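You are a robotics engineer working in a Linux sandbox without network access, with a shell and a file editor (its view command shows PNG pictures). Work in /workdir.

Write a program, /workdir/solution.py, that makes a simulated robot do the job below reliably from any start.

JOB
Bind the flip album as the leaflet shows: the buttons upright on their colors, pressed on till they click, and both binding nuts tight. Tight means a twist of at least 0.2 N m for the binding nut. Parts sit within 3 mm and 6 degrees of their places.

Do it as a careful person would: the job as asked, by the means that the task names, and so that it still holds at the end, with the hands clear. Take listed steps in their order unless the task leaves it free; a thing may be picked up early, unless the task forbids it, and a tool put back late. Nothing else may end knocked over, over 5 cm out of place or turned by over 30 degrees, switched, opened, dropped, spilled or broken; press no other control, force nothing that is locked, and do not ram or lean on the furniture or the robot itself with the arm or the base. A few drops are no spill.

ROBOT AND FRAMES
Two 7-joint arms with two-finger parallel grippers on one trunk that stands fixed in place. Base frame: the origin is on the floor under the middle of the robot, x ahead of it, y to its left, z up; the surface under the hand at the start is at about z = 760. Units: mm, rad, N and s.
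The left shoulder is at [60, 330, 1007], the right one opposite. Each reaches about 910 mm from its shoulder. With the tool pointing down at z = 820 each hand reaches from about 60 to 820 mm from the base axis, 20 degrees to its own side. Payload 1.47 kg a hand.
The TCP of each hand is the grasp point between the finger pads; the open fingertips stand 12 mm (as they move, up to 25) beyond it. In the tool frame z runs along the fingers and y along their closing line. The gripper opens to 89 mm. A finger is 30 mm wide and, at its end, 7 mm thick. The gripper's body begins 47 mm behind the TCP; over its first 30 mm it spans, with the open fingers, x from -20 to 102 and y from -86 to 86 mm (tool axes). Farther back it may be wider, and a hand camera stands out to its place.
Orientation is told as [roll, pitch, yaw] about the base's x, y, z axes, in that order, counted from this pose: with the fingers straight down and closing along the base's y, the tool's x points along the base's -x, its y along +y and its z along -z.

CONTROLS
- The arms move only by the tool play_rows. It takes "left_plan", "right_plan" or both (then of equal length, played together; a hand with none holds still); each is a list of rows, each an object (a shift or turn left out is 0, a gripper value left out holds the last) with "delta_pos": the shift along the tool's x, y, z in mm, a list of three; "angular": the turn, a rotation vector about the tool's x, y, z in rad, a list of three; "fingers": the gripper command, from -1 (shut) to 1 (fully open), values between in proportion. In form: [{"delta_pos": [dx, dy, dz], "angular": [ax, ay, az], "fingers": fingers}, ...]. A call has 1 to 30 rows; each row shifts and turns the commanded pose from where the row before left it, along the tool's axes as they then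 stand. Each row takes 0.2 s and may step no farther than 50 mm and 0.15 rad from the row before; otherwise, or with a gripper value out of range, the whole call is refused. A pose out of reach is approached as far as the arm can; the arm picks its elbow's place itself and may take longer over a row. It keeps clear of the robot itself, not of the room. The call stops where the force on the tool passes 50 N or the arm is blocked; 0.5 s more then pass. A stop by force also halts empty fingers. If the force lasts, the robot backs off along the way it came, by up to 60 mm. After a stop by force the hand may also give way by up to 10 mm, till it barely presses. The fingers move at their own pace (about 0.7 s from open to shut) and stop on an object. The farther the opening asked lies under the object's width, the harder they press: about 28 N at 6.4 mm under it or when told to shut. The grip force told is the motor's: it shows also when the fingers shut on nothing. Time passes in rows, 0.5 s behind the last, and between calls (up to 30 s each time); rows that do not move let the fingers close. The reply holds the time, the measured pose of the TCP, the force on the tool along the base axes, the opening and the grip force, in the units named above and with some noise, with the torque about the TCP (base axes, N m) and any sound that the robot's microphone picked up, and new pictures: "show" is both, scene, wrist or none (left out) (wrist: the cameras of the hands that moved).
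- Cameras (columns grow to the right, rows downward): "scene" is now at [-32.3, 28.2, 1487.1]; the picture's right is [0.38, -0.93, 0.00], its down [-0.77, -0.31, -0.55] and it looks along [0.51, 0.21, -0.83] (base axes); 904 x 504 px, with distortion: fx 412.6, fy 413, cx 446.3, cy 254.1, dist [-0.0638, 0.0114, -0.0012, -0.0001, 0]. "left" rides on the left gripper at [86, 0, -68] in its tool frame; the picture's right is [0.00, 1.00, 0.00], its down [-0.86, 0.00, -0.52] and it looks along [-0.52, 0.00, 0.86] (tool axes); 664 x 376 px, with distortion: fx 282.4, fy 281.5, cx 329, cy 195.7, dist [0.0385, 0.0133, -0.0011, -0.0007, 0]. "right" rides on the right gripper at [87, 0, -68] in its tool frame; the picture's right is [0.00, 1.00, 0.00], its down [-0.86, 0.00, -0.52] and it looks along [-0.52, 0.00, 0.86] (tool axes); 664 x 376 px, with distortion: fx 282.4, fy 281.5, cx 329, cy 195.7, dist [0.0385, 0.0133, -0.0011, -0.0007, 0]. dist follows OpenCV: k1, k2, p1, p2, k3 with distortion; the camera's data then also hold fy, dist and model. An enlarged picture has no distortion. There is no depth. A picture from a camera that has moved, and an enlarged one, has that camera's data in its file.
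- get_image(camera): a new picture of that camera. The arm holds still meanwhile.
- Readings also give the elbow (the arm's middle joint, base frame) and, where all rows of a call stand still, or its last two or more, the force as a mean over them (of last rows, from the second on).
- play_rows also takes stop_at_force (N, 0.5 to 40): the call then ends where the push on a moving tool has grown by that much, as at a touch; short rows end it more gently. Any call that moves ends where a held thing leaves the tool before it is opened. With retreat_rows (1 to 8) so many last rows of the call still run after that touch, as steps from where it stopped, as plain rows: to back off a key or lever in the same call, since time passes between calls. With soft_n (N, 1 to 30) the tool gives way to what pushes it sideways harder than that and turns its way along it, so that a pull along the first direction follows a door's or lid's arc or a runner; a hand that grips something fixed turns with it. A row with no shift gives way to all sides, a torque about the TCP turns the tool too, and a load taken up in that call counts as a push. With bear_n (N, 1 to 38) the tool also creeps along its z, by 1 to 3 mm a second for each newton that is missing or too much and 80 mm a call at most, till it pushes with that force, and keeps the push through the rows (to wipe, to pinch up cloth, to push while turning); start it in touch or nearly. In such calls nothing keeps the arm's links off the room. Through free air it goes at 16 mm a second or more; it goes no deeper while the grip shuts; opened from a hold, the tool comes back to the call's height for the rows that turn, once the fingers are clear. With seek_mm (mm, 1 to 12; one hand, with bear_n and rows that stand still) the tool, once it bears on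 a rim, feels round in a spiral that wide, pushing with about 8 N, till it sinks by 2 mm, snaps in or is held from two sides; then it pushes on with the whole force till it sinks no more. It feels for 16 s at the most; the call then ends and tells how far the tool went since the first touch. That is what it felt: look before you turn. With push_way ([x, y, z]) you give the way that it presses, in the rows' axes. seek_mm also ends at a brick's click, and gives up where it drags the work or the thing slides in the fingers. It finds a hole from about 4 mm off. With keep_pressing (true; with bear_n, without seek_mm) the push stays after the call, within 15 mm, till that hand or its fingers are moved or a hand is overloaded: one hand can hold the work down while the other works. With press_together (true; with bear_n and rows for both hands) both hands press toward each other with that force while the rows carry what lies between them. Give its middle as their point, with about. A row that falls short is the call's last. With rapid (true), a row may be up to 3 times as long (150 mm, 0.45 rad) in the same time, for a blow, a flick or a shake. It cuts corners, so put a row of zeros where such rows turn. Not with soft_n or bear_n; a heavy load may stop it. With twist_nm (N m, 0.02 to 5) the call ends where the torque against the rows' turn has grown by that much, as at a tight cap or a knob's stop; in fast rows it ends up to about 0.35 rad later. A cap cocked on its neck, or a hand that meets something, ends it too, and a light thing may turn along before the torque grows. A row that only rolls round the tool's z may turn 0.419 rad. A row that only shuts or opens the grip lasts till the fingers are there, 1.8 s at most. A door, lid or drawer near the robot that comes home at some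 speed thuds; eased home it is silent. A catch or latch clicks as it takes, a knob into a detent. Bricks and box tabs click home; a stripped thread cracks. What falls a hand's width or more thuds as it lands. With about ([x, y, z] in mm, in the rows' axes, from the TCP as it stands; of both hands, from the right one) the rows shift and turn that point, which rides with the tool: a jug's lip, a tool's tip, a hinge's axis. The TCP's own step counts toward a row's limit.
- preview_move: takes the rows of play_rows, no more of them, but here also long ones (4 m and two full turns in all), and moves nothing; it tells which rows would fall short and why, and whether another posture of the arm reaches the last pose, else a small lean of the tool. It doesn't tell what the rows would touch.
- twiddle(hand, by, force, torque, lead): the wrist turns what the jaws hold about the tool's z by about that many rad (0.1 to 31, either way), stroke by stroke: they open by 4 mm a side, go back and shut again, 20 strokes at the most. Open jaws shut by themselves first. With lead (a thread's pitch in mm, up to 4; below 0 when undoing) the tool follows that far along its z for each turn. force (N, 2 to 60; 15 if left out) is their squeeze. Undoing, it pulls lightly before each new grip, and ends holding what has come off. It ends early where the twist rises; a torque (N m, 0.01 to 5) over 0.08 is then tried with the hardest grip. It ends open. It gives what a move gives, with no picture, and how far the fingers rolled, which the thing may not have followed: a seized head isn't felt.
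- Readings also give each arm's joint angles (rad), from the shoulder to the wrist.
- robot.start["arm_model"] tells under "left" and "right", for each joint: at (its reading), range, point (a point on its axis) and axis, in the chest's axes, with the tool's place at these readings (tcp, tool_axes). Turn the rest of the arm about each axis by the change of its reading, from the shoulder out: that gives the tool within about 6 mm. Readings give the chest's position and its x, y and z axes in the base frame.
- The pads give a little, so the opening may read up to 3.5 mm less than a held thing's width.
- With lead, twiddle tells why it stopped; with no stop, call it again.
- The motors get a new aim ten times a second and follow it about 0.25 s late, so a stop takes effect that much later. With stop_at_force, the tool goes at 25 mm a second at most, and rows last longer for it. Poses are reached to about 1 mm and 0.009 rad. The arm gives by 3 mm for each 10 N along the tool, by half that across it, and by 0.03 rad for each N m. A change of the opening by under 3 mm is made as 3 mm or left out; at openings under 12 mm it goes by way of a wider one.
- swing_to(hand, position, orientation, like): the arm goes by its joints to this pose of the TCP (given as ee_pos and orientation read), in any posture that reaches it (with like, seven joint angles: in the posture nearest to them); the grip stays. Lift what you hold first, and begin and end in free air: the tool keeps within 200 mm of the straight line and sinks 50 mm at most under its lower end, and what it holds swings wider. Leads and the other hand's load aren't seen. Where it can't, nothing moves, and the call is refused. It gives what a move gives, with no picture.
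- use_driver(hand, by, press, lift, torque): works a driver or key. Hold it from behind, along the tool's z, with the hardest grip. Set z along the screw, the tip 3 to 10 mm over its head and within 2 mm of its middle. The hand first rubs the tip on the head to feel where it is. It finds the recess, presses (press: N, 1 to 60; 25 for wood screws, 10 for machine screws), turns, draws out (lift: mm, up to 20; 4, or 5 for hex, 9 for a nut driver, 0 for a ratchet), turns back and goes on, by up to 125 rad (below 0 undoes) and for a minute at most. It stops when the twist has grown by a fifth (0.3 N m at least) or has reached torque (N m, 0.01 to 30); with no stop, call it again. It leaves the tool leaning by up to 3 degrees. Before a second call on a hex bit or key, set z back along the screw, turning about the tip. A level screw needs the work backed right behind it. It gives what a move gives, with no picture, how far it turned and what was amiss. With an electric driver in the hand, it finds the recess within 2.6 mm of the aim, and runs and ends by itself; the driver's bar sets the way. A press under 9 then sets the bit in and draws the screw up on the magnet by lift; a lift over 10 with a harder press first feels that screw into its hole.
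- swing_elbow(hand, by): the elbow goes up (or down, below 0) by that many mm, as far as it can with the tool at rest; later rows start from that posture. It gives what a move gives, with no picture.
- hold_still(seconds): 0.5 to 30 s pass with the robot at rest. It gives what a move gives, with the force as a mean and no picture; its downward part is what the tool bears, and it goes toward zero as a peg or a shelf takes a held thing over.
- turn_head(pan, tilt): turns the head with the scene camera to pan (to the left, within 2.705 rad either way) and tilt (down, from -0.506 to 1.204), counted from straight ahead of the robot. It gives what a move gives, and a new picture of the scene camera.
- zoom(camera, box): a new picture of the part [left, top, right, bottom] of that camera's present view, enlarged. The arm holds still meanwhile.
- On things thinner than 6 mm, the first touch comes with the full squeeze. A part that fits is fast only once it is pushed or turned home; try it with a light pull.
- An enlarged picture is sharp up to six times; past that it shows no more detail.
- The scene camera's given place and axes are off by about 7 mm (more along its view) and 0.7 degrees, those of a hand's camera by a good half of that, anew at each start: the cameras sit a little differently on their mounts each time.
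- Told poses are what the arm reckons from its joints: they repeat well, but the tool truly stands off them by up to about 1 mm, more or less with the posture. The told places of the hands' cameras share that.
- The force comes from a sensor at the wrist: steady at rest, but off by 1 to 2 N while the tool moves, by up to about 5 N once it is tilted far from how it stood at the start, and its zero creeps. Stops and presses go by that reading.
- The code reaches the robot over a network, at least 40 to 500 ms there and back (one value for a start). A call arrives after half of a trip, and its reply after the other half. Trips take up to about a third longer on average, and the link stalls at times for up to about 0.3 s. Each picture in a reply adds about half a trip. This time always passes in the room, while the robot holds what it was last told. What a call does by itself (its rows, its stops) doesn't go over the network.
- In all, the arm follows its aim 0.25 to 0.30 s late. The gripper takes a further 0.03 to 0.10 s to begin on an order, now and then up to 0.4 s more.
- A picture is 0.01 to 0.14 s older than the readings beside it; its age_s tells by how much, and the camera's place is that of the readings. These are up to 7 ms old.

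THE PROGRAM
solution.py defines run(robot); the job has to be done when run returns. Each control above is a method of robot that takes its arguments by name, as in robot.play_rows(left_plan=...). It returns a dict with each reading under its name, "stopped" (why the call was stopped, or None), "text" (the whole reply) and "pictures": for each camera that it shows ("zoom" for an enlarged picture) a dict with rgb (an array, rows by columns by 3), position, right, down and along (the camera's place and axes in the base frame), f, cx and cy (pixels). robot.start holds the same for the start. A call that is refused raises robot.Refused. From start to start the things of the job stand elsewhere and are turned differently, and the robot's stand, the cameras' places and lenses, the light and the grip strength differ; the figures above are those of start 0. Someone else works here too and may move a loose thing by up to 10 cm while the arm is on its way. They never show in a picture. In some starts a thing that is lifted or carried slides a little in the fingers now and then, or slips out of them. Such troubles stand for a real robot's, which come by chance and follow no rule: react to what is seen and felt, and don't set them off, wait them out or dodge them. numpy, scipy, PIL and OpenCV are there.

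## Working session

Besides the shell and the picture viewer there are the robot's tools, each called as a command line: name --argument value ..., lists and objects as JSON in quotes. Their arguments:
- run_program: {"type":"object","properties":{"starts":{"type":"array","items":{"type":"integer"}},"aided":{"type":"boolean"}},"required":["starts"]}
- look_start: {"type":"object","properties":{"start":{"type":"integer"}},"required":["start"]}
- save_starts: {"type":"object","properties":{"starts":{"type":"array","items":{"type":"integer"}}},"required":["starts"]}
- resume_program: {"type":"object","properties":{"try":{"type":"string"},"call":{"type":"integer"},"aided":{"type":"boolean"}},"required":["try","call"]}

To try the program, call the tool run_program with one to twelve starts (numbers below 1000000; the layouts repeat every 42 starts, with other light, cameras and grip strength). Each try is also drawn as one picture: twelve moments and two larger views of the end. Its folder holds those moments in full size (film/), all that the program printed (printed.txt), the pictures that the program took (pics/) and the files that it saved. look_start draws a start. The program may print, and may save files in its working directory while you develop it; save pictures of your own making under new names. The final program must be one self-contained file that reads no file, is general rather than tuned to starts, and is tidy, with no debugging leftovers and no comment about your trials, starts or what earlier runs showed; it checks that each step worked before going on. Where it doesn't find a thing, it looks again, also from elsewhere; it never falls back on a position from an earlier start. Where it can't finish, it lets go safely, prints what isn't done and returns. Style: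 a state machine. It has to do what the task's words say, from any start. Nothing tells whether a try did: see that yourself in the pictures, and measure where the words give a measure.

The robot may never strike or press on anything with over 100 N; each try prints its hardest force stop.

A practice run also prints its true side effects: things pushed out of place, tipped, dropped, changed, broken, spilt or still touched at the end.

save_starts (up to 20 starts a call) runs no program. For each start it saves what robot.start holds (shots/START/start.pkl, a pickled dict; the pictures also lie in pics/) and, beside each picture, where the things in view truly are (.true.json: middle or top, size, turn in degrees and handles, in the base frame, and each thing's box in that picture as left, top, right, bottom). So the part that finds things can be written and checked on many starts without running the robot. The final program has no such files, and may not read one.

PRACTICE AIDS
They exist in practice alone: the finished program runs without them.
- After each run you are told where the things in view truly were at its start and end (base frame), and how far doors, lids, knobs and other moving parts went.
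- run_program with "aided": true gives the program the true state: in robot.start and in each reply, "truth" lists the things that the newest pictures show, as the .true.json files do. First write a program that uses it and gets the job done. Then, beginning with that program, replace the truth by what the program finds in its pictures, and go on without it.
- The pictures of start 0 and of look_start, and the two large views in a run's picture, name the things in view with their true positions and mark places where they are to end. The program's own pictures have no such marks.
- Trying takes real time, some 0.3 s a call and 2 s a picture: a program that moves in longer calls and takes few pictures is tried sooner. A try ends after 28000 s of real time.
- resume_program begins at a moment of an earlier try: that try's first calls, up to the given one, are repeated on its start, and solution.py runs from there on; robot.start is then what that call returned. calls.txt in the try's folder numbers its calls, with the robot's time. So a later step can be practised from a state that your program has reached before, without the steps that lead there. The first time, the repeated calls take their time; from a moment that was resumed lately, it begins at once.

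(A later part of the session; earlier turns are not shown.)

```bash
cd /workdir; cat src/30_parts.py src/35_bench.py
```

```text
# ---------------------------------------------------------------- the kinds of parts
# A part's frame lies in the middle of its top face, with x toward the posts once it is in the album.
# Colours are shares of red and green (red, green and blue add up to 3) next to those of the board's wood,
# in dim and in bright light.

# A way to hold a part: the point between the pads, the tool's headings, the part's width there, how far
# the fingertips may go beyond that point, how far the tool may stand off it sideways, a penalty, and how
# far the tool may be pitched from straight down.
PITCHES = (0, *(sign * pitch for pitch in (0.08, 0.18, 0.3, 0.45, 0.6, 0.75) for sign in (1, -1)))
Hold = namedtuple('Hold', 'centre headings width depths offsets cost pitches', defaults=[PITCHES])
RIGHTING = np.array([0.5, 0.6])  # a part picked up with the tool pitched so far can be given a quarter turn,
FLIPPING = np.pi - np.array([0.6, 0.68])  # and with it pitched so far a thin one can be tipped over from upside down
OVERTURNED = (np.pi / 2, -np.pi / 2, np.pi)
ACROSS, ALONG = (np.pi / 2, -np.pi / 2), (0.0, np.pi)
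ALL_ROUND, HALF_ROUND = np.radians(np.arange(0, 360, 15)), np.radians(np.arange(0, 180, 3))
FINE_SWINGS = np.linspace(-0.28, 0.28, 15)
BARE_CARD = ((1.02, 0.99),)     # the colour of a sheet's underside


def unlike(shades, colour):
    return np.min([np.linalg.norm(colour - shade, axis=-1) for shade in shades], axis=0)


class Kind:
    """Each kind gives its outline(eye); a round one that for standing upright, and its shape(eye) from any side."""
    round = False
    period = 2 * np.pi          # the turn after which it looks the same
    seat_turns = (0.0,)         # the turns at which it may go into the album
    leans = ring(0.14, 4)       # how it may lie when it doesn't lie level
    topples = ()                # the tilts at which a round one lies when it is overturned,
    props = (0, 0.52)           # and by how much it may be propped up from those
    rights_itself = 0.0         # the greatest tilt from which it falls upright when it is let go
    spin = 0.45                 # how far it may turn as it falls
    swings = (0, -0.15, 0.15, -0.3, 0.3)  # how it may turn between the fingers
    seat_tilt = 0.2             # how far the tool may lean when it puts it in place
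    seat_margin = 0             # the room that the fingers need there,
    seat_drop = MOST_DROP       # and how far over its place they may let go of it
    leeway = 2.2                # how far off its place's height it may show
    vagueness = (0.05, 4)       # how far a close view may have its tilt and its height off
    least_score = 0.68
    spread = (2, 2, 3, 0.12, 0.12, 0.1)  # how far a fit may shift and turn it
    riser = holes = np.zeros((0, 3))

    def middle(self, T):
        return moved(T, (0, 0, -self.depth / 2))

    def heights(self, seat):
        """How far over its seat it meets what it goes onto, and how far over it it comes to rest."""
        return POST_HEIGHT + self.depth - seat[2, 3], 0.0

    def seated(self, miss):
        """Whether it counts as in its place when it shows at this pose, counted from there."""
        return np.hypot(*miss[:2, 3]) < 4 and abs(miss[2, 3]) < self.leeway and tilt_of(miss) < 0.1

    def yaws(self, within):
        """The turns to try when its yaw is known to within so much."""
        pitch = min(0.2, self.period / 3) if self.round else 0.035
        return np.arange(-min(within, self.period / 2), min(within, self.period / 2), pitch) + pitch / 2


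class Sheet(Kind):
    """A page or the front cover."""
    spread, swings, rights_itself = (2, 2, 3, 0.05, 0.05, 0.03), FINE_SWINGS, 1.35
    holes = lattice([POST_X], [-POST_Y, POST_Y], [0])

    def __init__(self, name, shades, depth, marks, reliefs, holds=()):
        self.name, self.shades, self.depth = name, shades, depth
        self.edges = joined(box(0, 0, 0, 29, 60), *(arc(*hole, 3.42) for hole in self.holes), marks)
        self.underside = joined(box(0, 0, -depth, 29, 60, pitch=3), *(arc(x, y, -depth, 3.42, pitch=0.5) for x, y, _ in self.holes))
        self.body = np.vstack([block(0, 0, 29, 60, 0, -depth), *reliefs])
        self.riser = block(0, 0, 14, 45, -depth)
        self.holds = [Hold((0, 0, -depth), ACROSS, 58, (3.5, 2), (0, -15, 15, -28, 28), 0),
                      Hold((0, 0, -depth), ACROSS, 58, (-0.3,), (0, -15, 15, -28, 28), MAKESHIFT),
                      Hold((0, 0, 0), ACROSS, 58, (3.5, 2), (-12, 12, -28, 28), 0, FLIPPING), *holds]

    def outline(self, eye):
        return self.edges if eye[2] > 0 else self.underside


def page(name, *shades):
    return Sheet(name, shades, 1.8, joined(box(-9, -28, 0, 16, 26), box(-9, -28, 6, 10.6, 20.6, 1.0)),
                 [block(-9, -28, 12, 22, 6), cylinder(-9.5, 27, 17, 6), block(-11, 27, 12, 22, 6)],
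                 [Hold((-9, -22, 3), ACROSS, 21.2, (2.5, 1.5), (0,), 1.5, PITCHES[:5]),
                  Hold((-9, -28, 3), ALONG, 41.2, (2.5, 1.5), (0, -8, 8, -16, 16), MAKESHIFT, PITCHES[:5])])


class Spacer(Kind):
    name, depth, period, seat_turns = 'spacer', 6.0, np.pi, (0.0, np.pi)
    least_score, spread, swings, spin = 0.75, (2, 2, 3, 0.05, 0.008, 0.03), FINE_SWINGS, 1.0
    body, holes = block(0, 0, 7, 56, 0, -6), lattice([0], [-POST_Y, POST_Y], [0])
    riser = np.vstack([block(0, s * RAIL_Y, 22, 4, -6) for s in (-1, 1)])
    holds = [Hold((0, 0, -3), ACROSS, 14, (2.6, 1.6), (0, -8, 8), 0),
             Hold((0, 0, -3), ACROSS, 14, (2.6, 1.6, 0.6), (0, -16, 16, -30, 30), MAKESHIFT)]

    def outline(self, eye):
        return joined(box(0, 0, 0, 7, 56, 1.0, 1.5, eye, 6.0), *(arc(*hole, 3.45, pitch=0.6) for hole in self.holes))


class Washer(Kind):
    name, round, radius, depth, seat_turns = 'washer', True, 8.5, 3.6, ALL_ROUND
    leans, topples, props = ring(0.3, 4), (np.pi,), (0,)
    seat_margin, vagueness, least_score, rights_itself = 4, (0.15, 5), 0.6, 1.35
    shades = ((0.92, 0.97), (0.8, 0.93))
    body = cylinder(0, 0, 8.5, 0, -3.6)
    riser = np.vstack([cylinder(0, 0, 5.5, -3.6), cylinder(0, 0, 2.5, 4)])
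    holds = [Hold((0, 0, -2), ALL_ROUND, 17, (4, 3), (0, -8, 8), 0),
             Hold((0, 0, -2), ALL_ROUND, 17, (1.3,), (0, -8, 8), MAKESHIFT),
             Hold((0, 0, -2), ALL_ROUND, 17, (4, 3), (0, -8, 8), 0, FLIPPING),
             Hold((0, 0, -2), ALL_ROUND, 17, (1.7,), (0, -8, 8), MAKESHIFT, (np.pi,))]
    rims = joined(*(arc(0, 0, z, radius, pitch=0.6) for z, radius in ((0, 3.42), (-0.74, 8.5), (-3.6, 8.0), (-3.6, 4.22))))

    def yaws(self, within):
        return (0.0,)

    def outline(self, eye):
        return joined(drum(eye, 8.5, -0.74, -3.4), arc(0, 0, -0.74, 8.5, *facing(eye, 0, 0, 8.5)),
                      arc(0, 0, 0, 3.42, pitch=0.6))

    def shape(self, eye):
        return unhidden(joined(self.rims, flanks(eye, 0, 0, -0.74, -3.1, 8.5)), eye, [(7.9, -0.05, -3.55)])


class Button(Kind):
    round, radius, depth = True, 11.0, 10.0
    leans, topples = ring(0.5, 4), (np.pi / 2, np.pi)
    seat_tilt, seat_margin, seat_drop, least_score = 0.1, 2, -1, 0.7
    body = cylinder(0, 0, 11, 0, -10)
    holds = [Hold((0, 0, -5), ACROSS, 22, (3, 1.5, 0), (0, -8, 8), 0),
             Hold((0, 0, -5), ALL_ROUND, 22, (3, 1.5, 0), (0, -8, 8), 0.4),
             Hold((0, 0, -5), ALL_ROUND, 22, (1.5, 0), (-12, 12), MAKESHIFT),
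             Hold((0, 0, -5), ALL_ROUND, 22, (-1.3,), (0, -8, 8), MAKESHIFT + 1),
             Hold((0, 0, -5), ALL_ROUND, 22, (3, 1), (0, 4), 2, np.pi / 2 - RIGHTING),
             Hold((0, 0, -5), ALL_ROUND, 22, (1.5, 0.5), (-4, -8), 0, (np.pi - 0.37,)),
             Hold((0, 0, -5), ALL_ROUND, 22, (3, 1.5, 0), (0, -8, 8), MAKESHIFT, OVERTURNED)]
    rims = joined(*(arc(0, 0, z, radius) for z, radius in ((0, 10.2), (-0.8, 11), (-9.6, 11), (-10, 10.6))))

    def __init__(self, name, shades, peg_y, *icon):
        self.name, self.shades, self.peg_y = name, shades, peg_y
        self.icon = joined(*map(polygon, icon))

    def outline(self, eye):
        return joined(drum(eye, 11, -0.8, -9.6), self.icon)

    def shape(self, eye):
        silhouette = unhidden(joined(self.rims, flanks(eye, 0, 0, -0.8, -9.6, 11)), eye,
                              [(10.93, -0.8, -9.6), (10.15, 0, -10)], (1, -1))
        return joined(silhouette, arc(0, 0, -9.2, 2.7, pitch=0.5)) if eye[2] < -25 else silhouette

    def heights(self, seat):
        return PEG_HEIGHT, PEG_HEIGHT - 0.7


class Nut(Kind):
    name, round, radius, depth, period, seat_turns = 'nut', True, 12.4, 18.0, 2 * np.pi / NUT_TEETH, ALL_ROUND
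    leans, topples = ring(0.25, 4), (0.98, np.pi / 2, np.pi)
    seat_tilt, seat_drop, leeway, least_score = 0.08, -1, 3.0, 0.66
    shades = ((1.42, 1.2), (1.3, 1.18))
    body = np.vstack([cylinder(0, 0, 12.4, 0, -9), cylinder(0, 0, 6, -9, -18)])
    holds = [Hold((0, 0, -4.5), ALL_ROUND, 24.8, (4, 2), (0, -8, 8), 0),
             Hold((0, 0, -4.5), ALL_ROUND, 24.8, (3, 1), (0, 4), 2, np.pi / 2 - RIGHTING),
             Hold((0, 0, -14.5), ALL_ROUND, 12, (0,), (0,), 0, np.pi - RIGHTING),
             Hold((0, 0, -4.5), ALL_ROUND, 24.8, (3, 1.5), (0, -8, 8), MAKESHIFT, OVERTURNED),
             Hold((0, 0, -14.5), ALL_ROUND, 12, (3,), (0, -8, 8), MAKESHIFT, (np.pi,))]
    crown = joined(knurl(0, 11.57), knurl(-1, 12.58))
    rims = joined(crown, knurl(-8.2, 12.58), knurl(-9, 11.57),
                  *(arc(0, 0, z, radius, pitch=0.7) for z, radius in ((-9, 6), (-18, 6), (-18, 4.05))))

    def outline(self, eye):
        toward, half = facing(eye, 0, 0, 12.58)
        return joined(self.crown, knurl(-8.1, 12.58, toward, half - 0.1))

    def shape(self, eye):
        sides = flanks(eye, 0, 0, -1, -8.2, 12.5), flanks(eye, 0, 0, -9, -18, 6)
        return unhidden(joined(self.rims, *sides), eye, [(11.5, 0, -9), (5.9, -9, -18)])

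    def heights(self, seat):
        entry, _ = super().heights(seat)
        return entry, entry - NUT_ENTRY


BUTTONS = [
    Button('pumpkin button', ((1.6, 0.96), (1.4, 0.95), (1.2, 0.95)), 42,
           '-6.8,3.9 -6.8,1.6 -7.4,0 -6.8,-1.6 -6.8,-3.9 -5.4,-5.7 -3.7,-6.6 -1.9,-6.85 0.9,-6.4 2.3,-5.6 3.5,-4.1 '
           '3.6,-1.7 3.9,-1.1 7,-1.6 7.2,0 4,0.8 3.6,1.7 3.5,4.1 2.3,5.6 0.9,6.4 -1.9,6.85 -3.7,6.6 -5.4,5.7',
           '-0.95,-3.95 -0.95,-1.3 1.7,-2.65', '-0.95,3.95 -0.95,1.3 1.7,2.65'),
    Button('ghost button', ((0.85, 0.7), (0.95, 0.72)), 14,
           '-7.4,5.55 -7.4,-5.55 -1.5,-4.6 -0.2,-6.4 1.1,-6.9 1.7,-6.3 1.15,-4.2 4.4,-3.75 5.8,-3.1 7,-1.6 7.4,0 '
           '7,1.6 5.8,3.1 4.4,3.75 1.15,4.2 1.7,6.3 1.1,6.9 -0.2,6.4 -1.5,4.6'),
    Button('cat button', ((0.9, 1.36), (0.93, 1.27)), -14,
           '-7.4,-3.9 -6.5,-4.1 -5.9,-5.9 -2.7,-6.9 0.7,-5.5 0.5,-4 -2.8,-5 -4.9,-4.4 -5.4,-2.8 -3.6,-3.2 -1.8,-3.1 '
           '-0.3,-2.3 0.8,-1 2.4,-2.3 7.3,-2.2 5.6,0.4 5.6,3.2 7.3,5.8 2.4,5.9 0.9,4.6 -0.3,6 -2.4,6.8 -4.1,6.8 '
           '-6,6.1 -7.4,6.1'),
    Button('bat button', ((1.24, 1.22), (1.07, 1.17), (0.9, 1.1)), -42,
           '-0.25,-8.3 4.1,-4.6 1.3,-2.4 0.9,-1.2 4.2,-1 2.6,0 4.2,1 0.9,1.2 1.3,2.4 4.1,4.6 -0.25,8.3 -0.35,6.25 '
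           '-3.1,5.15 -1.85,3.45 -4.1,2.15 -3.4,0.9 -4.5,0 -3.4,-0.9 -4.1,-2.15 -1.85,-3.45 -3.1,-5.15 -0.35,-6.25')]
BACK_COVER = page('back cover', (1.16, 1.04))
SHEETS = [page('green page', (0.91, 1.37)), page('cream page', (0.9, 0.99)),
          page('purple page', (0.85, 0.68)), page('orange page', (1.63, 0.97), (1.4, 0.95)),
          Sheet('front cover', ((0.83, 0.91),), 2.6,
                joined(*(arc(PEG_X, button.peg_y, 0, FIELD_RADIUS, pitch=1.5) for button in BUTTONS)),
                [cylinder(PEG_X, button.peg_y, 2.5, PEG_HEIGHT) for button in BUTTONS],
                [Hold((PEG_X, 0, 2.2), ACROSS, 5, (1.7,), (0,), 2.5, (0,))])]
SPACER, WASHER, NUT = Spacer(), Washer(), Nut()

JIG = np.vstack([block(0, s * 65, 35, 4, 0.5) for s in (-1, 1)]
                + [block(r * 32, s * 58, 3, 11, 0.5) for r in (-1, 1) for s in (-1, 1)]
                + [cylinder(POST_X, s * POST_Y, 3, POST_HEIGHT) for s in (-1, 1)])


def board_outline(eye):
    return box(0, 0, 0, *BOARD_HALF, 5.0, 5.0, eye, BOARD_DEPTH)


def tip_outline(eye):
    """A post's tip: its flat top, the shoulder under its cone, and the thread down to its groove."""
    toward, half = facing(eye, 0, 0, 3)
    shoulder = np.arccos(max(-1.0, -0.6 * eye[2] / max(1.0, np.hypot(*eye[:2]))))
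    return joined(arc(0, 0, 0, 2.0, pitch=0.25), arc(0, 0, -1.7, 3, toward, shoulder, 0.6),
                  flanks(eye, 0, 0, -1.7, -THREAD_LENGTH, 2.95), arc(0, 0, -THREAD_LENGTH, 3, toward, half - 0.2, 0.5))


def field_outline(eye):
    """The rim of the coloured field round a peg."""
    return arc(0, 0, 0, FIELD_RADIUS)


Step = namedtuple('Step', 'kind seat')


def leaflet():
    """The steps of the job: each part and its place in the album's frame."""
    z = 0.0
    for sheet in SHEETS:
        yield Step(SPACER, level(POST_X, 0, z + SPACER.depth))
        z += SPACER.depth + sheet.depth
        yield Step(sheet, level(0, 0, z))
    for button in BUTTONS:
        yield Step(button, level(PEG_X, button.peg_y, z + button.depth))
    for kind in (WASHER, NUT):
        z += kind.depth
        for side in (1, -1):
            yield Step(kind, level(POST_X, side * POST_Y, z))


STEPS = list(leaflet())


# ---------------------------------------------------------------- what is known of the workplace

class Part:
    def __init__(self, kind, T):
        self.kind, self.pose = kind, T
        self.seen_by = []       # the hands that have just measured it from near by,
        self.offset = np.zeros(3)  # and how far off this pose it then showed

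    @property
    def middle(self):
        return self.kind.middle(self.pose)

    @property
    def body(self):
        return moved(self.pose, self.kind.body)


class Relief:
    """The heights of everything round the board, on a grid of 1 mm."""
    HALF = np.array([300, 640])

    def __init__(self, board, wall, points):
        self.board, self.wall, self.frame = board, wall, np.linalg.inv(levelled(board, 0.0))
        x, y = np.ogrid[-self.HALF[0]:self.HALF[0] + 1, -self.HALF[1]:self.HALF[1] + 1]
        on_board = (np.abs(x) <= BOARD_HALF[0]) & (np.abs(y) <= BOARD_HALF[1])
        z = np.maximum(np.where(on_board, BOARD_Z, TABLE_Z), TABLE_Z + (x - wall) / WALL_SLOPE).astype(np.float32)
        np.maximum.at(z, self.cells(points), points[:, 2])
        self.maps = {0: z}

    def cells(self, points):
        cells = np.clip(np.rint(moved(self.frame, points)[..., :2]).astype(int) + self.HALF, 0, 2 * self.HALF)
        return cells[..., 0], cells[..., 1]

    def heights(self, points, margin=0):
        """The greatest height within margin (whole mm) of each point."""
        if margin not in self.maps:
            self.maps[margin] = cv2.dilate(self.maps[0], cv2.getStructuringElement(cv2.MORPH_ELLIPSE, (2 * margin + 1,) * 2))
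        return self.maps[margin][self.cells(points)]

    def room(self, points, margin=0):
        """How far these points may sink before one touches."""
        return (points[..., 2] - self.heights(points, margin)).min(-1)

    def overreach(self, points):
        """How far these points stand in the wall behind the board."""
        local = moved(self.frame, points)
        return max(0.0, (local[:, 0] - WALL_X - WALL_SLOPE * (local[:, 2] - TABLE_Z)).max())


class Bench:
    def __init__(self, board):
        self.board, self.album = board, levelled(board, ALBUM_Z)
        self.risers, self.loose = [], []
        self.clutter = []       # points on other things that are in the way of the step at hand
        self.wall = WALL_X      # is set back where the step at hand can't be done otherwise
        self.registered = False
        self.done = 0           # steps of the leaflet

    def move(self, by):
        """Moves the board with everything on it."""
        self.board, self.album = by @ self.board, by @ self.album
        for part in {*self.risers, *self.loose}:
            part.pose = by @ part.pose

    def seat(self, index=None):
        """A step's part in its place; by default that of the step at hand."""
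        kind, seat = STEPS[self.done if index is None else index]
        return Part(kind, self.album @ seat)

    def bound(self):
        return [Part(BACK_COVER, self.album), *(self.seat(index) for index in range(self.done))]

    def top_sheet(self):
        return [part for part in self.bound() if isinstance(part.kind, Sheet)][-1]

    def marks(self):
        """Where the album is measured for the step at hand: a button's field, or else the tips of the bare posts."""
        seat = self.seat()
        if seat.kind in BUTTONS:
            return [raised(seat.pose, -seat.kind.depth)]
        sides = (-1,) if self.bound()[-1].kind is NUT else (-1, 1)
        return [self.album @ level(POST_X, side * POST_Y, POST_HEIGHT) for side in sides]

    def wanted(self):
        return Counter(step.kind for step in STEPS[self.done:])

    def update(self, part, sighting):
        """Takes over a closer measurement of a loose part; the riser that it lies on goes with it."""
        T, z = sighting.part.pose, RISER_Z + part.kind.depth
        if part in self.risers and tilt_of(T) < 0.12 and abs(T[2, 3] - z) < 4:
            part.pose = sighting.view.slid(levelled(T), z)
        else:
            self.risers = [Part(riser.kind, riser.pose) if riser is part else riser for riser in self.risers]
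            part.pose = settled(sighting, self.relief(without=[part]), 0).pose
        offset = T[:3, 3] - part.pose[:3, 3]
        part.offset = offset * min(0.8, 1.5 / max(abs(offset[2]), 0.1))

    def relief(self, without=(), plus=()):
        parts = [part for part in (*self.bound(), *self.loose, *plus) if part not in without]
        risers = [moved(part.pose, part.kind.riser) for part in self.risers]
        return Relief(self.board, self.wall,
                      np.vstack([moved(self.album, JIG), *(part.body for part in parts), *risers, *self.clutter]))
```

```bash
cd /workdir; cat src/40_survey.py
```

```text
# ---------------------------------------------------------------- finding the board and the parts

Sighting = namedtuple('Sighting', 'score part view')
Hint = namedtuple('Hint', 'value kind pose chart')
BOARD_SPREAD = (10, 10, 10, 0.012, 0.012, 0.02)
NEAR = 14.0  # how far round its supposed place a loose part is fitted


def find_board(view):
    """The board's pose in a wide picture, or None."""
    middle = view.slid(view.camera @ level(0, 0, 1), BOARD_Z)
    T, score = locate(view, board_outline, [level(*middle[:3, 3])], 400, np.radians(np.arange(-20, 21)),
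                      BOARD_SPREAD, step=5.0)
    return T if score > 0.75 else None


def fit_board(views, board):
    """Fits the board's rim against the dark table."""
    tones = [view.tone for view in views]
    for view in views:
        view.tone = toned(np.minimum(view.rgb, 0.25 * np.percentile(view.rgb, 85, axis=(0, 1))), 1.0)
    board, _ = refine(views, lambda _, eye: board_outline(eye), board, BOARD_SPREAD, (25, 20, 14, 10, 6, 4, 2))
    for view, tone in zip(views, tones):
        view.tone = tone
    return refine(views, lambda _, eye: board_outline(eye), board, BOARD_SPREAD, (1.5, 1.0))[0]


def sighted(view, part, score):
    """A fit counts for less if little of the part is in sight."""
    return Sighting(score * min(1.0, view.shows(view.project(part.body[::7])).mean() / 0.7), part, view)


def measure(view, part, within, yaws, guesses=None):
    """Fits a part within so many mm of its pose and near one of these turns, and also from the other guessed
    poses. By default those are the leans at which it may lie, tried only if it doesn't fit well."""
    kind, T = part.kind, part.pose
    step = max(0.5 if kind.round else 0.8, 1.3 * view.mm_per_pixel(T[:3, 3]))
    fit = locate(view, kind.outline, [T], within, yaws, kind.spread, step)
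    if not kind.round and tilt_of(T) < 0.02:
        flat = locate(view, kind.outline, [T], within, yaws, (2, 2, 0.4, 0.003, 0.003, 0.03), step)
        flat = refine([view], lambda _, eye: kind.outline(eye), flat[0], kind.spread, (0.5 * step,))
        fit = flat if flat[1] > fit[1] - 0.02 else fit
    if guesses is None and fit[1] < kind.least_score + 0.1:
        flat = level(*part.middle + UP * kind.depth / 2, yaw_of(T))
        guesses = [turned(U, part.middle, lean)
                   for lean, U in product(ring(0, 1) + kind.leans, [flat, T] if tilt_of(T) > 0.1 else [flat])]
    if guesses:
        other = locate(view, kind.outline, guesses, within, yaws, kind.spread, step, tries=6)
        fit = other if other[1] > fit[1] + 0.03 else fit
    return sighted(view, Part(kind, fit[0]), fit[1])


def measure_overturned(view, part):
    """Fits a round part that lies on its side or upside down near its place. Less likely, it is propped up."""
    kind, ground, fits = part.kind, part.body[:, 2].min(), []
    for tilt, propped, yaws in product(kind.topples, kind.props, np.split(span(0.1, 2 * np.pi - 0.1, 0.2), 4)):
        lying = pose(turn=(0, tilt - propped, 0)) @ level(0, 0, kind.depth / 2)

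        def outline(eye):
            points, tangents = kind.shape(moved(np.linalg.inv(lying), eye))
            return moved(lying, points), tangents @ lying[:3, :3].T

        guess = view.slid(level(*part.middle), ground - moved(lying, kind.body)[:, 2].min())
        T, score = locate(view, outline, [guess], NEAR, yaws, (2, 2, 6, 0.06, 0.06, 0.1),
                          max(0.5, 1.3 * view.mm_per_pixel(part.middle)), tries=2)
        rests = abs(T[2, 3] - guess[2, 3]) < 18 and tilt_of(T) < 0.3
        fits.append(sighted(view, Part(kind, T @ lying), score * rests * (1 - 0.15 * propped)))
    return max(fits, key=lambda fit: evidence(fit, kind.shape))


def evidence(sighting, outline):
    """How much speaks for a fit: the points of its outline that lie on edges, less those that don't."""
    eye = moved(np.linalg.inv(sighting.part.pose), sighting.view.camera[:3, 3])
    return (2 * sighting.score - 1) * len(outline(eye)[0])


def measure_loose(view, part):
    """Fits a loose part near its place; a round one may have any turn, or be overturned."""
    kind = part.kind
    if not kind.round:
        return measure(view, part, NEAR, kind.yaws(0.12))
    if tilt_of(part.pose) > MOST_TOOL_TILT:
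        part = Part(kind, raised(view.slid(level(*part.middle), part.body[:, 2].min() + kind.depth / 2), kind.depth / 2))
    upright, overturned = measure(view, part, NEAR, kind.yaws(np.pi)), measure_overturned(view, part)
    return overturned if evidence(overturned, kind.shape) > evidence(upright, kind.outline) else upright


def find_fallen(chart, part, known, roll):
    """The likeliest fit, if any, of a sheet or a spacer that has fallen from about this pose and rolled over so far.
    It may lean steeply, or lie high up on the album."""
    kind, view, below = part.kind, chart.view, levelled(part.pose, BOARD_Z + 20)

    def possible(T):
        body = moved(T, kind.body[::23])
        return (-10 < np.percentile(body[:, 2] - chart.relief.heights(body), 2) < 15
                and not any(same_place(Part(kind, T), other) for other in known)
                and (not roll or chart.likeness(BARE_CARD, moved(T, block(0, 0, 22, 50, 0)[::23])) > 0.8))

    planes = [pose(view.slid(below, BOARD_Z + z)[:3, 3], lean) @ level(0, 0, 0, yaw_of(below)) @ pose(turn=(0, roll, 0))
              for slope, count in ((0, 1), (0.2, 6), (0.4, 12), (0.6, 18), (0.8, 12)) for lean in ring(slope, count)
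              for z in np.arange(4 - 80 * slope, 66 + 50 * slope, 15)]
    fits = []
    for T in islice(filter(possible, candidates(view, kind.outline, planes, 80, span(-kind.spin, kind.spin, 0.07), 2.5, 2)), 16):
        T, _ = polished(view, kind.outline, T, (6, 6, 12, 0.15, 0.15, 0.06), 2.5)
        T, score = polished(view, kind.outline, T, kind.spread, 0.8)
        fits.append(sighted(view, Part(kind, T), score * possible(T)))
    return sorted((fit for fit in fits if fit.score >= kind.least_score - 0.08), key=lambda fit: -fit.score)[:1]


def measure_load(hand):
    """The pose of the part in a hand, which may have slid or turned between the fingers; None if it doesn't show."""
    part, tool = hand.carried, hand.pose
    kind, pads = part.kind, moved(tool, (0, 0, fingertip(hand.opening) - 3))
    slips = [shifted(turned(part.pose, pads, angle * tool[:3, 1]), sink * tool[:3, 2])
             for sink, angle in product((-1.5, 0, 1.5, 3, 4.5), kind.swings)]
    score, seen, _ = measure(hand.view(part.body, 8), part, 7, kind.yaws(np.pi if kind.round else 0.05), slips)
    T = seen.pose
    if len(kind.holes):
        views = [hand.view(moved(T, [hole]), 8) for hole in kind.holes]
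        T, score = refine(views, lambda _, eye: kind.outline(eye), T, (1, 1, 1, 0.01, 0.004, 0.01), (1.2, 0.8, 0.5, 0.3))
    return T if score >= kind.least_score - 0.15 else None


def find_mark(hand, outline, T, within, depth=0.01):
    """Where a mark of the album shows in a close picture: within so many mm of T, and about depth off its plane."""
    view = hand.view(moved(T, outline(np.zeros(3))[0]), within)
    found, score = locate(view, outline, [T], within, (0.0,), (2, 2, depth, 0.001, 0.001, 0.001), step=0.3, tries=6)
    if score < 0.6:
        raise Setback('the album does not show clearly')
    return found[:3, 3]


def find_album(hand, bench, within):
    """The album's pose, from its marks."""
    album, marks = bench.album, bench.marks()
    if bench.seat().kind in BUTTONS:
        found = [find_mark(hand, field_outline, marks[0], min(within, 10), 0.5)]
    else:
        found = [find_mark(hand, tip_outline, mark, within) for mark in marks]
    places = moved(np.linalg.inv(album), [mark[:3, 3] for mark in marks])
    if len(found) == 2:
        eye, across = (hand.pose @ hand.mount)[:3, 3], found[1] - found[0]
        found = eye + (found - eye) * 2 * POST_Y / np.linalg.norm(across)
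        album = level(0, 0, 0, np.arctan2(-across[0], across[1]))
    album = shifted(album, (found - moved(album, places)).mean(0))
    if abs(album[2, 3] - ALBUM_Z) > 4:
        raise Setback('the album does not sit in its jig')
    return album


def find_clutter(view, bench, part):
    """Points on what lies round a part on the dark table, beside or behind the board."""
    frame, half, eye = level(*part.pose[:2, 3], CLUTTER_Z), 45, view.camera[:3, 3]
    flat, shown = view.flattened(frame, (half, half), 1.0)
    places = moved(frame, np.dstack([*np.indices(shown.shape) - half, np.zeros(shown.shape)]))
    rays = places[:, :, None] + (eye - places)[:, :, None] * span(-10, 20, 2)[:, None] / (eye[2] - CLUTTER_Z)
    bare = shown & (bench.relief().room(rays, 2) > 0) & (moved(np.linalg.inv(bench.board), places)[..., 0] > -BOARD_HALF[0])
    lit = bare & (flat.mean(2) > 0.27 * np.percentile(view.rgb.mean(2), 92))
    return places[cv2.morphologyEx(lit.astype(np.uint8), cv2.MORPH_OPEN, np.ones((3, 3))) > 0]


def settled(sighting, relief, slack):
    """The part slid along the line of sight till it rests on something, if that is within the view's vagueness
    and so many mm more, or as much more as it takes to get out of the ground."""
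    _, part, view = sighting
    tilt, height = part.kind.vagueness
    T = levelled(part.pose) if tilt_of(part.pose) < tilt else part.pose
    shifts = sorted(span(-height - slack, height + slack + max(0, BOARD_Z - part.body[:, 2].min()), 0.25), key=abs)
    body = part.kind.body[::7] * (0.9, 0.9, 1)
    for U in (view.slid(T, T[2, 3] + shift) for shift in shifts):
        if abs(relief.room(moved(U, body))) <= 0.15:
            return Part(part.kind, U)
    return Part(part.kind, T)


class Chart:
    """What one view shows of a stretch of the workplace, seen from above in the plane of the parts' tops."""
    STEP = 1.25

    def __init__(self, view, relief, middle, half):
        self.view, self.relief = view, relief
        self.frame = relief.board @ level(*middle)
        self.eye = moved(np.linalg.inv(self.frame), view.camera[:3, 3])
        flat, self.shown = view.flattened(self.frame, half, self.STEP)
        self.field = edge_field(flat, self.shown)
        bare, shown = view.flattened(relief.board, np.array(BOARD_HALF) - 5, 4.0)
        self.wood = np.median(bare[shown] if shown.any() else flat.reshape(-1, 3), axis=0) + 4
        self.colour, self.light = self.coloured(flat)
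        cells = np.moveaxis(np.indices(self.shown.shape), 0, -1) - np.array(self.shown.shape) // 2
        self.places = moved(self.frame, np.dstack([cells * self.STEP, np.zeros(self.shown.shape)]))
        self.open = self.shown & (middle[0] + cells[..., 0] * self.STEP < relief.wall)

    def coloured(self, rgb):
        share = (rgb + 4.0) / self.wood
        return share[..., :2] / share.mean(-1, keepdims=True), share.mean(-1)

    @staticmethod
    def alike(shades, colour, light):
        return np.exp(-(unlike(shades, colour) / 0.13) ** 2) * (light > 0.12)

    def likeness(self, shades, points):
        """The share of these points that show in one of these colours."""
        uv = np.clip(self.view.project(points), 0, self.view.size - 1).astype(int)
        return self.alike(shades, *self.coloured(self.view.rgb[uv[:, 1], uv[:, 0]])).mean()

    def cover(self, part):
        """Leaves what this part hides out of the search for colours."""
        hull = cv2.convexHull(self.view.project(part.body[::7]).astype(np.int32))
        mask = cv2.fillConvexPoly(np.zeros_like(self.view.hidden), hull, 1)
        self.open &= cv2.remap(mask, self.view.project(self.places).astype(np.float32), None, cv2.INTER_NEAREST) == 0

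    def matches(self, outline, yaws, count, gap, bonus=0.0):
        score, yaw = match(self.field, self.STEP, outline, yaws, self.eye)
        return [(value, self.frame @ level(x, y, 0, yaw[cell]))
                for value, x, y, cell in peaks((score + bonus) * self.open, self.STEP, gap, count) if value > 0.25]

    def sheet_hints(self):
        for value, T in self.matches(lambda _: box(0, 0, 0, 29, 60), HALF_ROUND, 5, 40):
            bands = [self.view.flattened(T @ level(s * POST_X, 0, 0), (6, 30), 2.0)[0] for s in (-1, 1)]
            colours = [self.coloured(np.median(band, axis=(0, 1)))[0] for band in bands]
            for kind in {min([BACK_COVER, *SHEETS], key=lambda kind: unlike(kind.shades, colour)) for colour in colours}:
                yield Hint(value - min(unlike(kind.shades, colour) for colour in colours), kind, T, self)

    def hints(self, kind):
        if kind is SPACER:
            for value, T in self.matches(SPACER.outline, HALF_ROUND, 8, 12):
                strip = self.view.flattened(T, (3, 50), 2.0)[0]
                if self.coloured(np.percentile(strip, 75, axis=(0, 1)))[1] < 0.6:
                    yield Hint(value, kind, T, self)
            return
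        alike = self.alike(kind.shades, self.colour, self.light) * self.open
        disc = cv2.getStructuringElement(cv2.MORPH_ELLIPSE, (2 * round(kind.radius / self.STEP) + 1,) * 2)
        share = cv2.filter2D(alike.astype(np.float32), -1, disc / disc.sum())
        rim = lambda eye: drum(eye, kind.radius, 0, -min(kind.depth, 9))
        for value, T in self.matches(rim, (0.0,), 4, 22, 0.6 * share):
            if value > 0.6:
                yield Hint(value, kind, T, self)

    def fitted(self, kind, T):
        """Fits a part whose top shows at T; it is taken to lie on what the line of sight meets first."""
        for z in np.arange(ALBUM_Z + POST_HEIGHT, TABLE_Z, -1.0):
            top = self.view.slid(T, z + kind.depth)
            if np.median(self.relief.heights(moved(top, ring(4, 6)))) >= z:
                break
        if kind.round:
            upright = measure(self.view, Part(kind, top), 7, kind.yaws(np.pi))
            return self.overturned(Part(kind, top)) if upright.score < kind.least_score else upright
        flips = np.arange(0, kind.period, np.pi)
        return measure(self.view, Part(kind, top), 4, np.add.outer(flips, kind.yaws(0.05)).ravel())

    def overturned(self, part):
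        """Fits an overturned part. From afar much else looks like that, so its colour has to agree, and it is never sure."""
        score, part, view = measure_overturned(self.view, part)
        alike = self.likeness(part.kind.shades, part.body[::5]) > 0.4
        return Sighting(min(score, part.kind.least_score) * alike, part, view)


def same_place(a, b):
    """Whether two parts lie so that they can only be one and the same thing."""
    aligned = a.kind.round or np.abs(np.diag(a.pose.T @ b.pose)[:3]).min() > 0.95
    return (aligned and a.kind.round == b.kind.round and isinstance(a.kind, Sheet) == isinstance(b.kind, Sheet)
            and np.linalg.norm(a.middle[:2] - b.middle[:2]) < (14 if a.kind.round else 10)
            and abs(a.middle[2] - b.middle[2]) < 20)


def confirmed(hints, wanted, known):
    """Follows up the hints, best first, till the wanted parts are found for sure. Known parts are passed by."""
    fits, kept = [], []
    for hint in sorted(hints, key=lambda hint: -hint.value):
        kind = hint.kind
        sure = [s for s in kept if s.part.kind is kind and s.score >= kind.least_score + 0.1]
        tried = [other for other, _ in fits if other.kind is kind]
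        if len(sure) >= wanted[kind] or len(tried) >= wanted[kind] + 5 or any(apart(hint.pose, o.pose) < 8 for o in tried):
            continue
        fits.append((hint, hint.chart.fitted(kind, hint.pose)))
        kept = []
        for _, sighting in sorted(fits, key=lambda fit: fit[0].kind.least_score - fit[1].score - 0.4 * fit[0].value):
            part, others = sighting.part, [s.part for s in kept]
            if (sighting.score >= part.kind.least_score and sum(o.kind is part.kind for o in others) < wanted[part.kind]
                    and not any(same_place(part, other) for other in others + known)):
                kept.append(sighting)
    return kept


def sightings(charts, wanted, known):
    """The wanted parts (so many of each kind) that the charts show, apart from the known ones."""
    hints = [hint for chart in charts if set(wanted) & set(SHEETS) for hint in chart.sheet_hints()]
    hints += [hint for chart in charts if SPACER in wanted for hint in chart.hints(SPACER)]
    found = confirmed(hints, wanted, known)
    parts = known + [sighting.part for sighting in found]
    covers = [part.pose for part in parts if part.kind is SHEETS[-1]]  # a part that lies on one is to be found
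    for chart, part in product(charts, parts):
        if not any(apart(part.pose, cover) < 25 and part.pose[2, 3] <= cover[2, 3] for cover in covers):
            chart.cover(part)
    return found + confirmed([hint for chart, kind in product(charts, wanted) if kind.round
                              for hint in chart.hints(kind)], wanted, known)
```

```bash
cd /workdir; cat src/50_hand.py
```

```text
# ---------------------------------------------------------------- the robot

def fingertip(opening):
    """How far the fingertips stand beyond the TCP."""
    return np.sqrt(55 ** 2 - (opening / 2 - 9) ** 2) - 30.04


def finger_command(opening):
    return float(np.clip(2 * opening / FULL_OPENING - 1, -1, 1))


def finger_outline(opening):
    """The fingers' edges that the hand camera sees, in the tool frame."""
    z, edges = fingertip(opening) - 0.18 * ((opening - 20) / 69) ** 2, []
    for s in (-1, 1):
        y = s * (opening / 2 + 0.06)
        edges += [line((14.6, y + s * 2.5, z - 0.33), (14.6, y + s * 6, z - 0.33), 0.5),
                  line((16, y + s * 6.85, z - 3), (16, y + s * 6.85, z - 13), 0.7),
                  line((-11, y, z - 0.53), (11, y, z - 0.53), 1.0),
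                  line((-14.86, y, z - 6), (-14.86, y, z - 32), 1.0),
                  line((7.66, y + s * 13.87, z - 5.19), (7.66, y + s * 13.87, z - 14.19), 0.7),
                  line((7.66, y + s * 8, z - 3.19), (7.66, y + s * 10.5, z - 3.19), 0.4)]
    return joined(*edges)


@lru_cache(None)
def gripper_body(width, opening):
    """Points on the gripper's underside, in the tool frame, as it goes from opening to width."""
    z, inner, outer = fingertip(width), width / 2, opening / 2
    side = np.vstack([
        lattice(span(-15.5, 15.5, 2.5), span(inner + 0.5, outer + 6.8, 2.5), [z]),
        lattice([-15.5, 15.5], [inner + 0.5, outer + 6.8], span(z - 4, z - 40, 4)),
        lattice([-15.5, 15.5], span(inner + 0.5, outer + 20, 5), span(z - 44, -47, 5)),
        lattice(span(-8, 8, 4), [outer + 10.5, outer + 14], [z - 5]),
        *(lattice(span(-15, 15, 5), span(outer + near, outer + far, 5), [z - rise])
          for near, far, rise in ((0, 20, 41), (20, 32, 50), (32, 53, 60)))])
    return np.vstack([side, side * (1, -1, 1), lattice(span(-28, 28, 6), span(-54, 54, 6), [-47]),
                      lattice(span(30, 104, 6), span(-30, 30, 6), [-55]),
                      lattice([-50, 50, 104], [-50, 50], [-100]), lattice([-60], span(-45, 45, 10), span(-100, -320, 12))])


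def tool_at(place, yaw, lean=(0, 0, 0)):
    return pose(place, lean) @ level(0, 0, 0, yaw) @ DOWN


def heading(tool):
    return yaw_of(tool @ DOWN)


def tool_tilt(tools):
    return np.arccos(np.clip(-tools[..., 2, 2], -1, 1))


def screwing(tool, axis, by, step):
    """The tool's poses as it turns a nut down an upright post through this point."""
    return [raised(turned(tool, axis, -turn * UP), -turn * THREAD_PITCH / (2 * np.pi)) for turn in span(0, by, step)[1:]]


class Link:
    """The robot's controls; keeps the latest readings and the sounds heard."""

    def __init__(self, robot):
        self.robot, self.now = robot, dict(robot.start)
        self.lenses = dict(robot.start['pictures'])
        self.heard = ''

    def call(self, control, **arguments):
        try:
            reply = getattr(self.robot, control)(**arguments)
        except self.robot.Refused as refusal:
            raise Setback(f'{control} was refused: {refusal}') from refusal
        self.now.update(reply)
        self.heard += str(reply.get('heard') or '')
        return reply

    def zoom(self, camera, camera_pose, points):
        """An enlarged picture of the part of a camera's view that holds these points."""
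        lens = self.lenses[camera]
        size = np.array(lens['rgb'].shape[1::-1])
        d = moved(np.linalg.inv(camera_pose), points)
        ray = np.clip(d[:, :2] / np.maximum(d[:, 2:], 1.0), -1.5, 1.5)
        uv = ray * (1 + lens['dist'][0] * (ray * ray).sum(1, keepdims=True)) * lens['f'] + (lens['cx'], lens['cy'])
        extent = size * np.clip((np.ptp(uv, axis=0) / size).max(), 1 / 6, 1)
        corner = np.clip((uv.min(0) + uv.max(0) - extent) / 2, 0, size - extent)
        return self.call('zoom', camera=camera, box=[int(v) for v in (*corner, *(corner + extent))])['pictures']['zoom']


Load = namedtuple('Load', 'kind pose width')  # a held part, with its pose in the tool frame


class Hand:
    """One arm with its gripper and camera."""

    def __init__(self, link, name):
        self.link, self.name = link, name
        self.side = 1 if name == 'left' else -1
        self.shoulder = SHOULDER * (1, self.side, 1)
        self.mount = pose(CAMERA_PLACE, (0, -CAMERA_TILT, 0)) @ level(0, 0, 0, np.pi / 2)
        self.calibrated = False
        self.aim = self.pose    # where the tool should stand, given what it was last told
        self.load = self.lost = None

    def reading(self, name):
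        return self.link.now[f'{self.name}_{name}']

    @property
    def pose(self):
        return pose(self.reading('ee_pos'), Rotation.from_euler('xyz', self.reading('orientation')).as_rotvec()) @ DOWN

    @property
    def opening(self):
        return self.reading('gripper_width')

    @property
    def force(self):
        return np.array(self.reading('ft_force'))

    @property
    def push(self):
        return self.force[2]

    @property
    def twist(self):
        return self.reading('torque')[2]

    @property
    def wound(self):
        """Whether the shoulder or the forearm has turned round toward the end of its range."""
        return np.abs(self.reading('joint angles'))[[0, 4]].max() > 2

    @property
    def carried(self):
        return Part(self.load.kind, self.pose @ self.load.pose)

    def body(self, opening=None):
        """Points on the gripper, as it goes to that opening, and on its load, in the tool frame."""
        points = gripper_body(*sorted((round(self.opening), round(opening or self.opening))))
        return np.vstack([points, moved(self.load.pose, self.load.kind.body[::5])]) if self.load else points

    def fingertips(self):
        """Points on the ends of the fingers."""
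        points = self.body()
        return moved(self.pose, points[points[:, 2] > points[:, 2].max() - 1])

    def bearing(self, tool):
        wrist = moved(tool, (0, 0, -WRIST_LENGTH)) - self.shoulder
        return np.arctan2(wrist[1], wrist[0])

    def roll(self, tool):
        """Where the last joint stands in its range at this pose, counted like the yaw."""
        return wrapped(heading(tool) + np.pi - self.bearing(tool))

    def present_roll(self):
        joint = self.side * self.reading('joint angles')[6]
        return joint + wrapped(self.roll(self.pose) - joint)

    def reaches(self, tool):
        wrist = (moved(tool, (0, 0, -WRIST_LENGTH)) - self.shoulder) @ tool[:3, :3]
        return (np.hypot(np.hypot(*wrist[:2]) - SHOULDER_OFFSET, wrist[2]) <= ARM_LENGTH
                and abs(self.roll(tool)) <= MAX_ROLL)

    def at_ease(self, tool):
        """Whether the wrist stays well within its range; it allows a steep lean only toward the side."""
        roll = abs(self.roll(tool))
        return roll < 2.1 and (roll > 1.45 or tool_tilt(tool) < MOST_TOOL_TILT)

    def rest_pose(self):
        place = PARK * (1, self.side, 1)
        return tool_at(place, np.clip(self.present_roll(), -2, 2) - np.pi + self.bearing(tool_at(place, 0)))

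    def way(self, goal, step):
        """Poses on the straight way to goal; the hand turns the way round that its last joint allows."""
        start = self.aim
        turn = wrapped(heading(goal) - heading(start))
        if abs(turn) > 0.3:
            turn = self.roll(goal) - self.present_roll() + wrapped(self.bearing(goal) - self.bearing(start))
        shift, lean = goal[:3, 3] - start[:3, 3], lean_of(start @ DOWN)
        tip = lean_of(goal @ DOWN) - lean
        n = int(max(np.linalg.norm(shift) / step, (abs(turn) + np.linalg.norm(tip)) / 0.14)) + 1
        return [tool_at(start[:3, 3] + t * shift, heading(start) + t * turn, lean + t * tip)
                for t in np.arange(1, n + 1) / n]

    def play(self, poses, opening=None, **limit):
        """Moves through the poses, or up to a limit of the force; returns whether it met that."""
        rows, last = [], self.aim
        for goal in poses:
            jump = goal[:3, 3] - last[:3, 3]
            for share in np.linspace(1, 0, int(np.linalg.norm(jump) / 45) + 2)[1:]:
                reached = shifted(goal, -share * jump)
                step, last = np.linalg.inv(last) @ reached, reached
                rows.append({'delta_pos': step[:3, 3].tolist(), 'angular': turn_of(step).tolist()})
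        if opening is not None:
            rows[0]['fingers'] = finger_command(opening)
        for first in range(0, len(rows), 30):
            stopped = self.link.call('play_rows', **{f'{self.name}_plan': rows[first:first + 30]}, **limit)['stopped']
            self.aim = self.pose
            if self.load and not self.holds(self.load.width):
                self.lost, self.load = self.carried, None
                raise Setback(f'the {self.lost.kind.name} slipped out of the fingers')
            if stopped and limit and 'force' in stopped:
                return True
            if stopped:
                raise Setback(stopped)
        miss = np.linalg.inv(last) @ self.pose
        if np.linalg.norm(miss[:3, 3]) > 15:
            raise Setback(f'the {self.name} arm fell short')
        if np.linalg.norm(miss[:3, 3]) < 2.5 and np.linalg.norm(turn_of(miss)) < 0.02:
            self.aim = last @ pose(0.4 * miss[:3, 3], 0.3 * turn_of(miss))
        return False

    def go(self, goal, step=25.0, **limit):
        return self.play(self.way(goal, step), **limit)

    def travel(self, goal, relief, opening=None):
        """Goes over everything in the way, and ends at goal or as far over it as keeps it clear."""
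        if self.reading('joint angles')[1] < LOW_ELBOW and not self.wound:
            self.link.call('swing_elbow', hand=self.name, by=200)
        body = self.body(opening)
        poses = [shifted(T, -relief.board[:3, 0] * relief.overreach(moved(T, body)))
                 for T in (self.aim, *self.way(goal, 25.0))]
        lifts = [max(0, CLEARANCE - relief.room(points, 8), LOWEST_TRAVEL - points[:, 2].min())
                 for points in (moved(T, body) for T in poses)]
        lifts = np.array(lifts) + [T[2, 3] for T in poses]
        ridge = np.minimum(np.maximum.accumulate(lifts), np.maximum.accumulate(lifts[::-1])[::-1])
        heights = [*maximum_filter1d(ridge, 3), ridge[-1]]  # it is up a step early, and stays up a step longer
        self.play([raised(T, z - T[2, 3]) for T, z in zip([*poses, poses[-1]], heights)], opening)

    def straighten(self):
        """Swings to the place of rest from near by, into the posture from which the arm reaches out best."""
        rest = self.rest_pose()
        if np.linalg.norm(self.pose[:3, 3] - rest[:3, 3]) > 150:
            raise Setback(f'the {self.name} arm does not get to its place of rest')
        with suppress(Setback):
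            self.link.call('swing_to', hand=self.name, position=rest[:3, 3].tolist(), orientation=[0, 0, float(heading(rest))],
                           like=[*POSTURE, float(self.side * self.roll(rest))])
        self.aim = self.pose

    def approach(self, goal, up, heights, touch=TOUCH):
        """Comes down along up toward goal, righting itself at each of these heights, till it touches
        something. Returns the height at which it ends."""
        free = self.push
        for height in heights:
            ahead = (self.pose[:3, 3] - goal[:3, 3]) @ up - height
            touched = self.go(shifted(goal, height * up), np.clip(ahead / 8, 0.7, 5.0), stop_at_force=touch)
            if touched or self.push - free > touch / 2:
                break
        return (self.pose[:3, 3] - goal[:3, 3]) @ up

    def coax(self, free):
        """Presses lightly on what the load has caught on, and gives way to the side to which that pushes it,
        till the force is back at free. Returns how far it has given way."""
        start = goal = raised(self.aim, GIVE * (self.push - free[2] - TOUCH - 1))
        for _ in range(5):
            self.go(goal, 1.0)
            force = self.force - free
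            if force[2] < 1:
                break
            goal = shifted(goal, force * (1, 1, 0) * 0.6 / max(0.6, np.hypot(*force[:2])))
        return goal[:3, 3] - start[:3, 3]

    def ease(self, free=0.0):
        """Backs off till the push is no longer much over free."""
        for _ in range(3):
            if self.push - free > TOUCH:
                self.go(raised(self.aim, GIVE * (self.push - free - 1)))

    def grip(self, opening):
        self.link.call('play_rows', **{f'{self.name}_plan': [{'fingers': finger_command(opening)}]})

    def twiddle(self, by):
        """Turns a nut down stroke by stroke, by so many rad or till it meets its seat."""
        self.link.call('twiddle', hand=self.name, by=by, torque=0.08, lead=THREAD_PITCH)
        self.aim = self.pose

    def wrench(self, axis, width):
        """Turns a nut with the hardest grip, a little at a time, till it resists enough or turns out to run
        free. Returns the greatest twist felt."""
        free, twists = self.twist, [0.0]
        self.grip(0)
        for tool in screwing(self.aim, axis, 1.5, 0.08) if self.holds(width) else ():
            self.play([tool])
            twists.append(self.twist - free)
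            if twists[-1] > NUT_TWIST or (len(twists) > 4 and max(twists) < 0.05):
                break
        return max(twists)

    def holds(self, width):
        return width - 4 < self.opening < width + 4

    def release(self):
        """Lets go of the load, and returns it as it lies."""
        part, width = self.carried, self.load.width
        self.load = None
        self.grip(width + RELEASE)
        return part

    def sighting_poses(self, tools, points, room):
        """Those of the tool's poses at which the camera sees these points with so much room past the hand."""
        body = cKDTree(self.body())
        for tool in tools:
            ahead = moved(np.linalg.inv(tool @ self.mount), points)
            rays = moved(self.mount, np.linspace(0.3 * ahead, ahead, 40))
            if np.all(np.abs(ahead[:, :2]) < np.multiply((1.0, 0.55), ahead[:, 2:])) and body.query(rays)[0].min() > room:
                yield tool

    def view(self, points, margin):
        """An enlarged picture of these points, with a margin round them."""
        corners = np.vstack([points + side for side in ring(margin, 8)])
        picture = self.link.zoom(self.name, self.pose @ self.mount, corners)
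        return View(picture, self.pose @ self.mount)

    def view_past(self, points, margin):
        """The same of things beyond the hand: what the fingers and their load hide is left out."""
        view, y, z = self.view(points, margin), self.opening / 2, fingertip(self.opening)
        finger = np.vstack([lattice([-15.5, 16.5], [y, y + 7.5], [z, z - 50]), lattice([-8, 8], [y + 15], [z - 3, z - 50])])
        for side in (-1, 1):
            view.hide(moved(self.pose, finger * (1, side, 1)))
        if self.load:
            view.hide(self.carried.body)
        return view

    def calibrate(self):
        """Finds how the camera truly sits on the hand from the look of the fingers."""
        views = []
        for opening in (FULL_OPENING, 50, 20):
            self.grip(opening)
            outline = finger_outline(self.opening)
            views.append(self.view(moved(self.pose, outline[0]), 12))
            views[-1].outline, views[-1].camera = outline, self.mount
        seen, score = refine(views, lambda view, _: view.outline, np.eye(4), (4, 4, 4, 0.005, 0.005, 0.005),
                             (8, 7, 6, 4, 2.5, 1.5, 0.8, 0.5))
        if score < 0.6:
            raise Setback(f'the {self.name} camera does not show its fingers clearly')
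        self.mount, self.calibrated = np.linalg.inv(seen) @ self.mount, True
```

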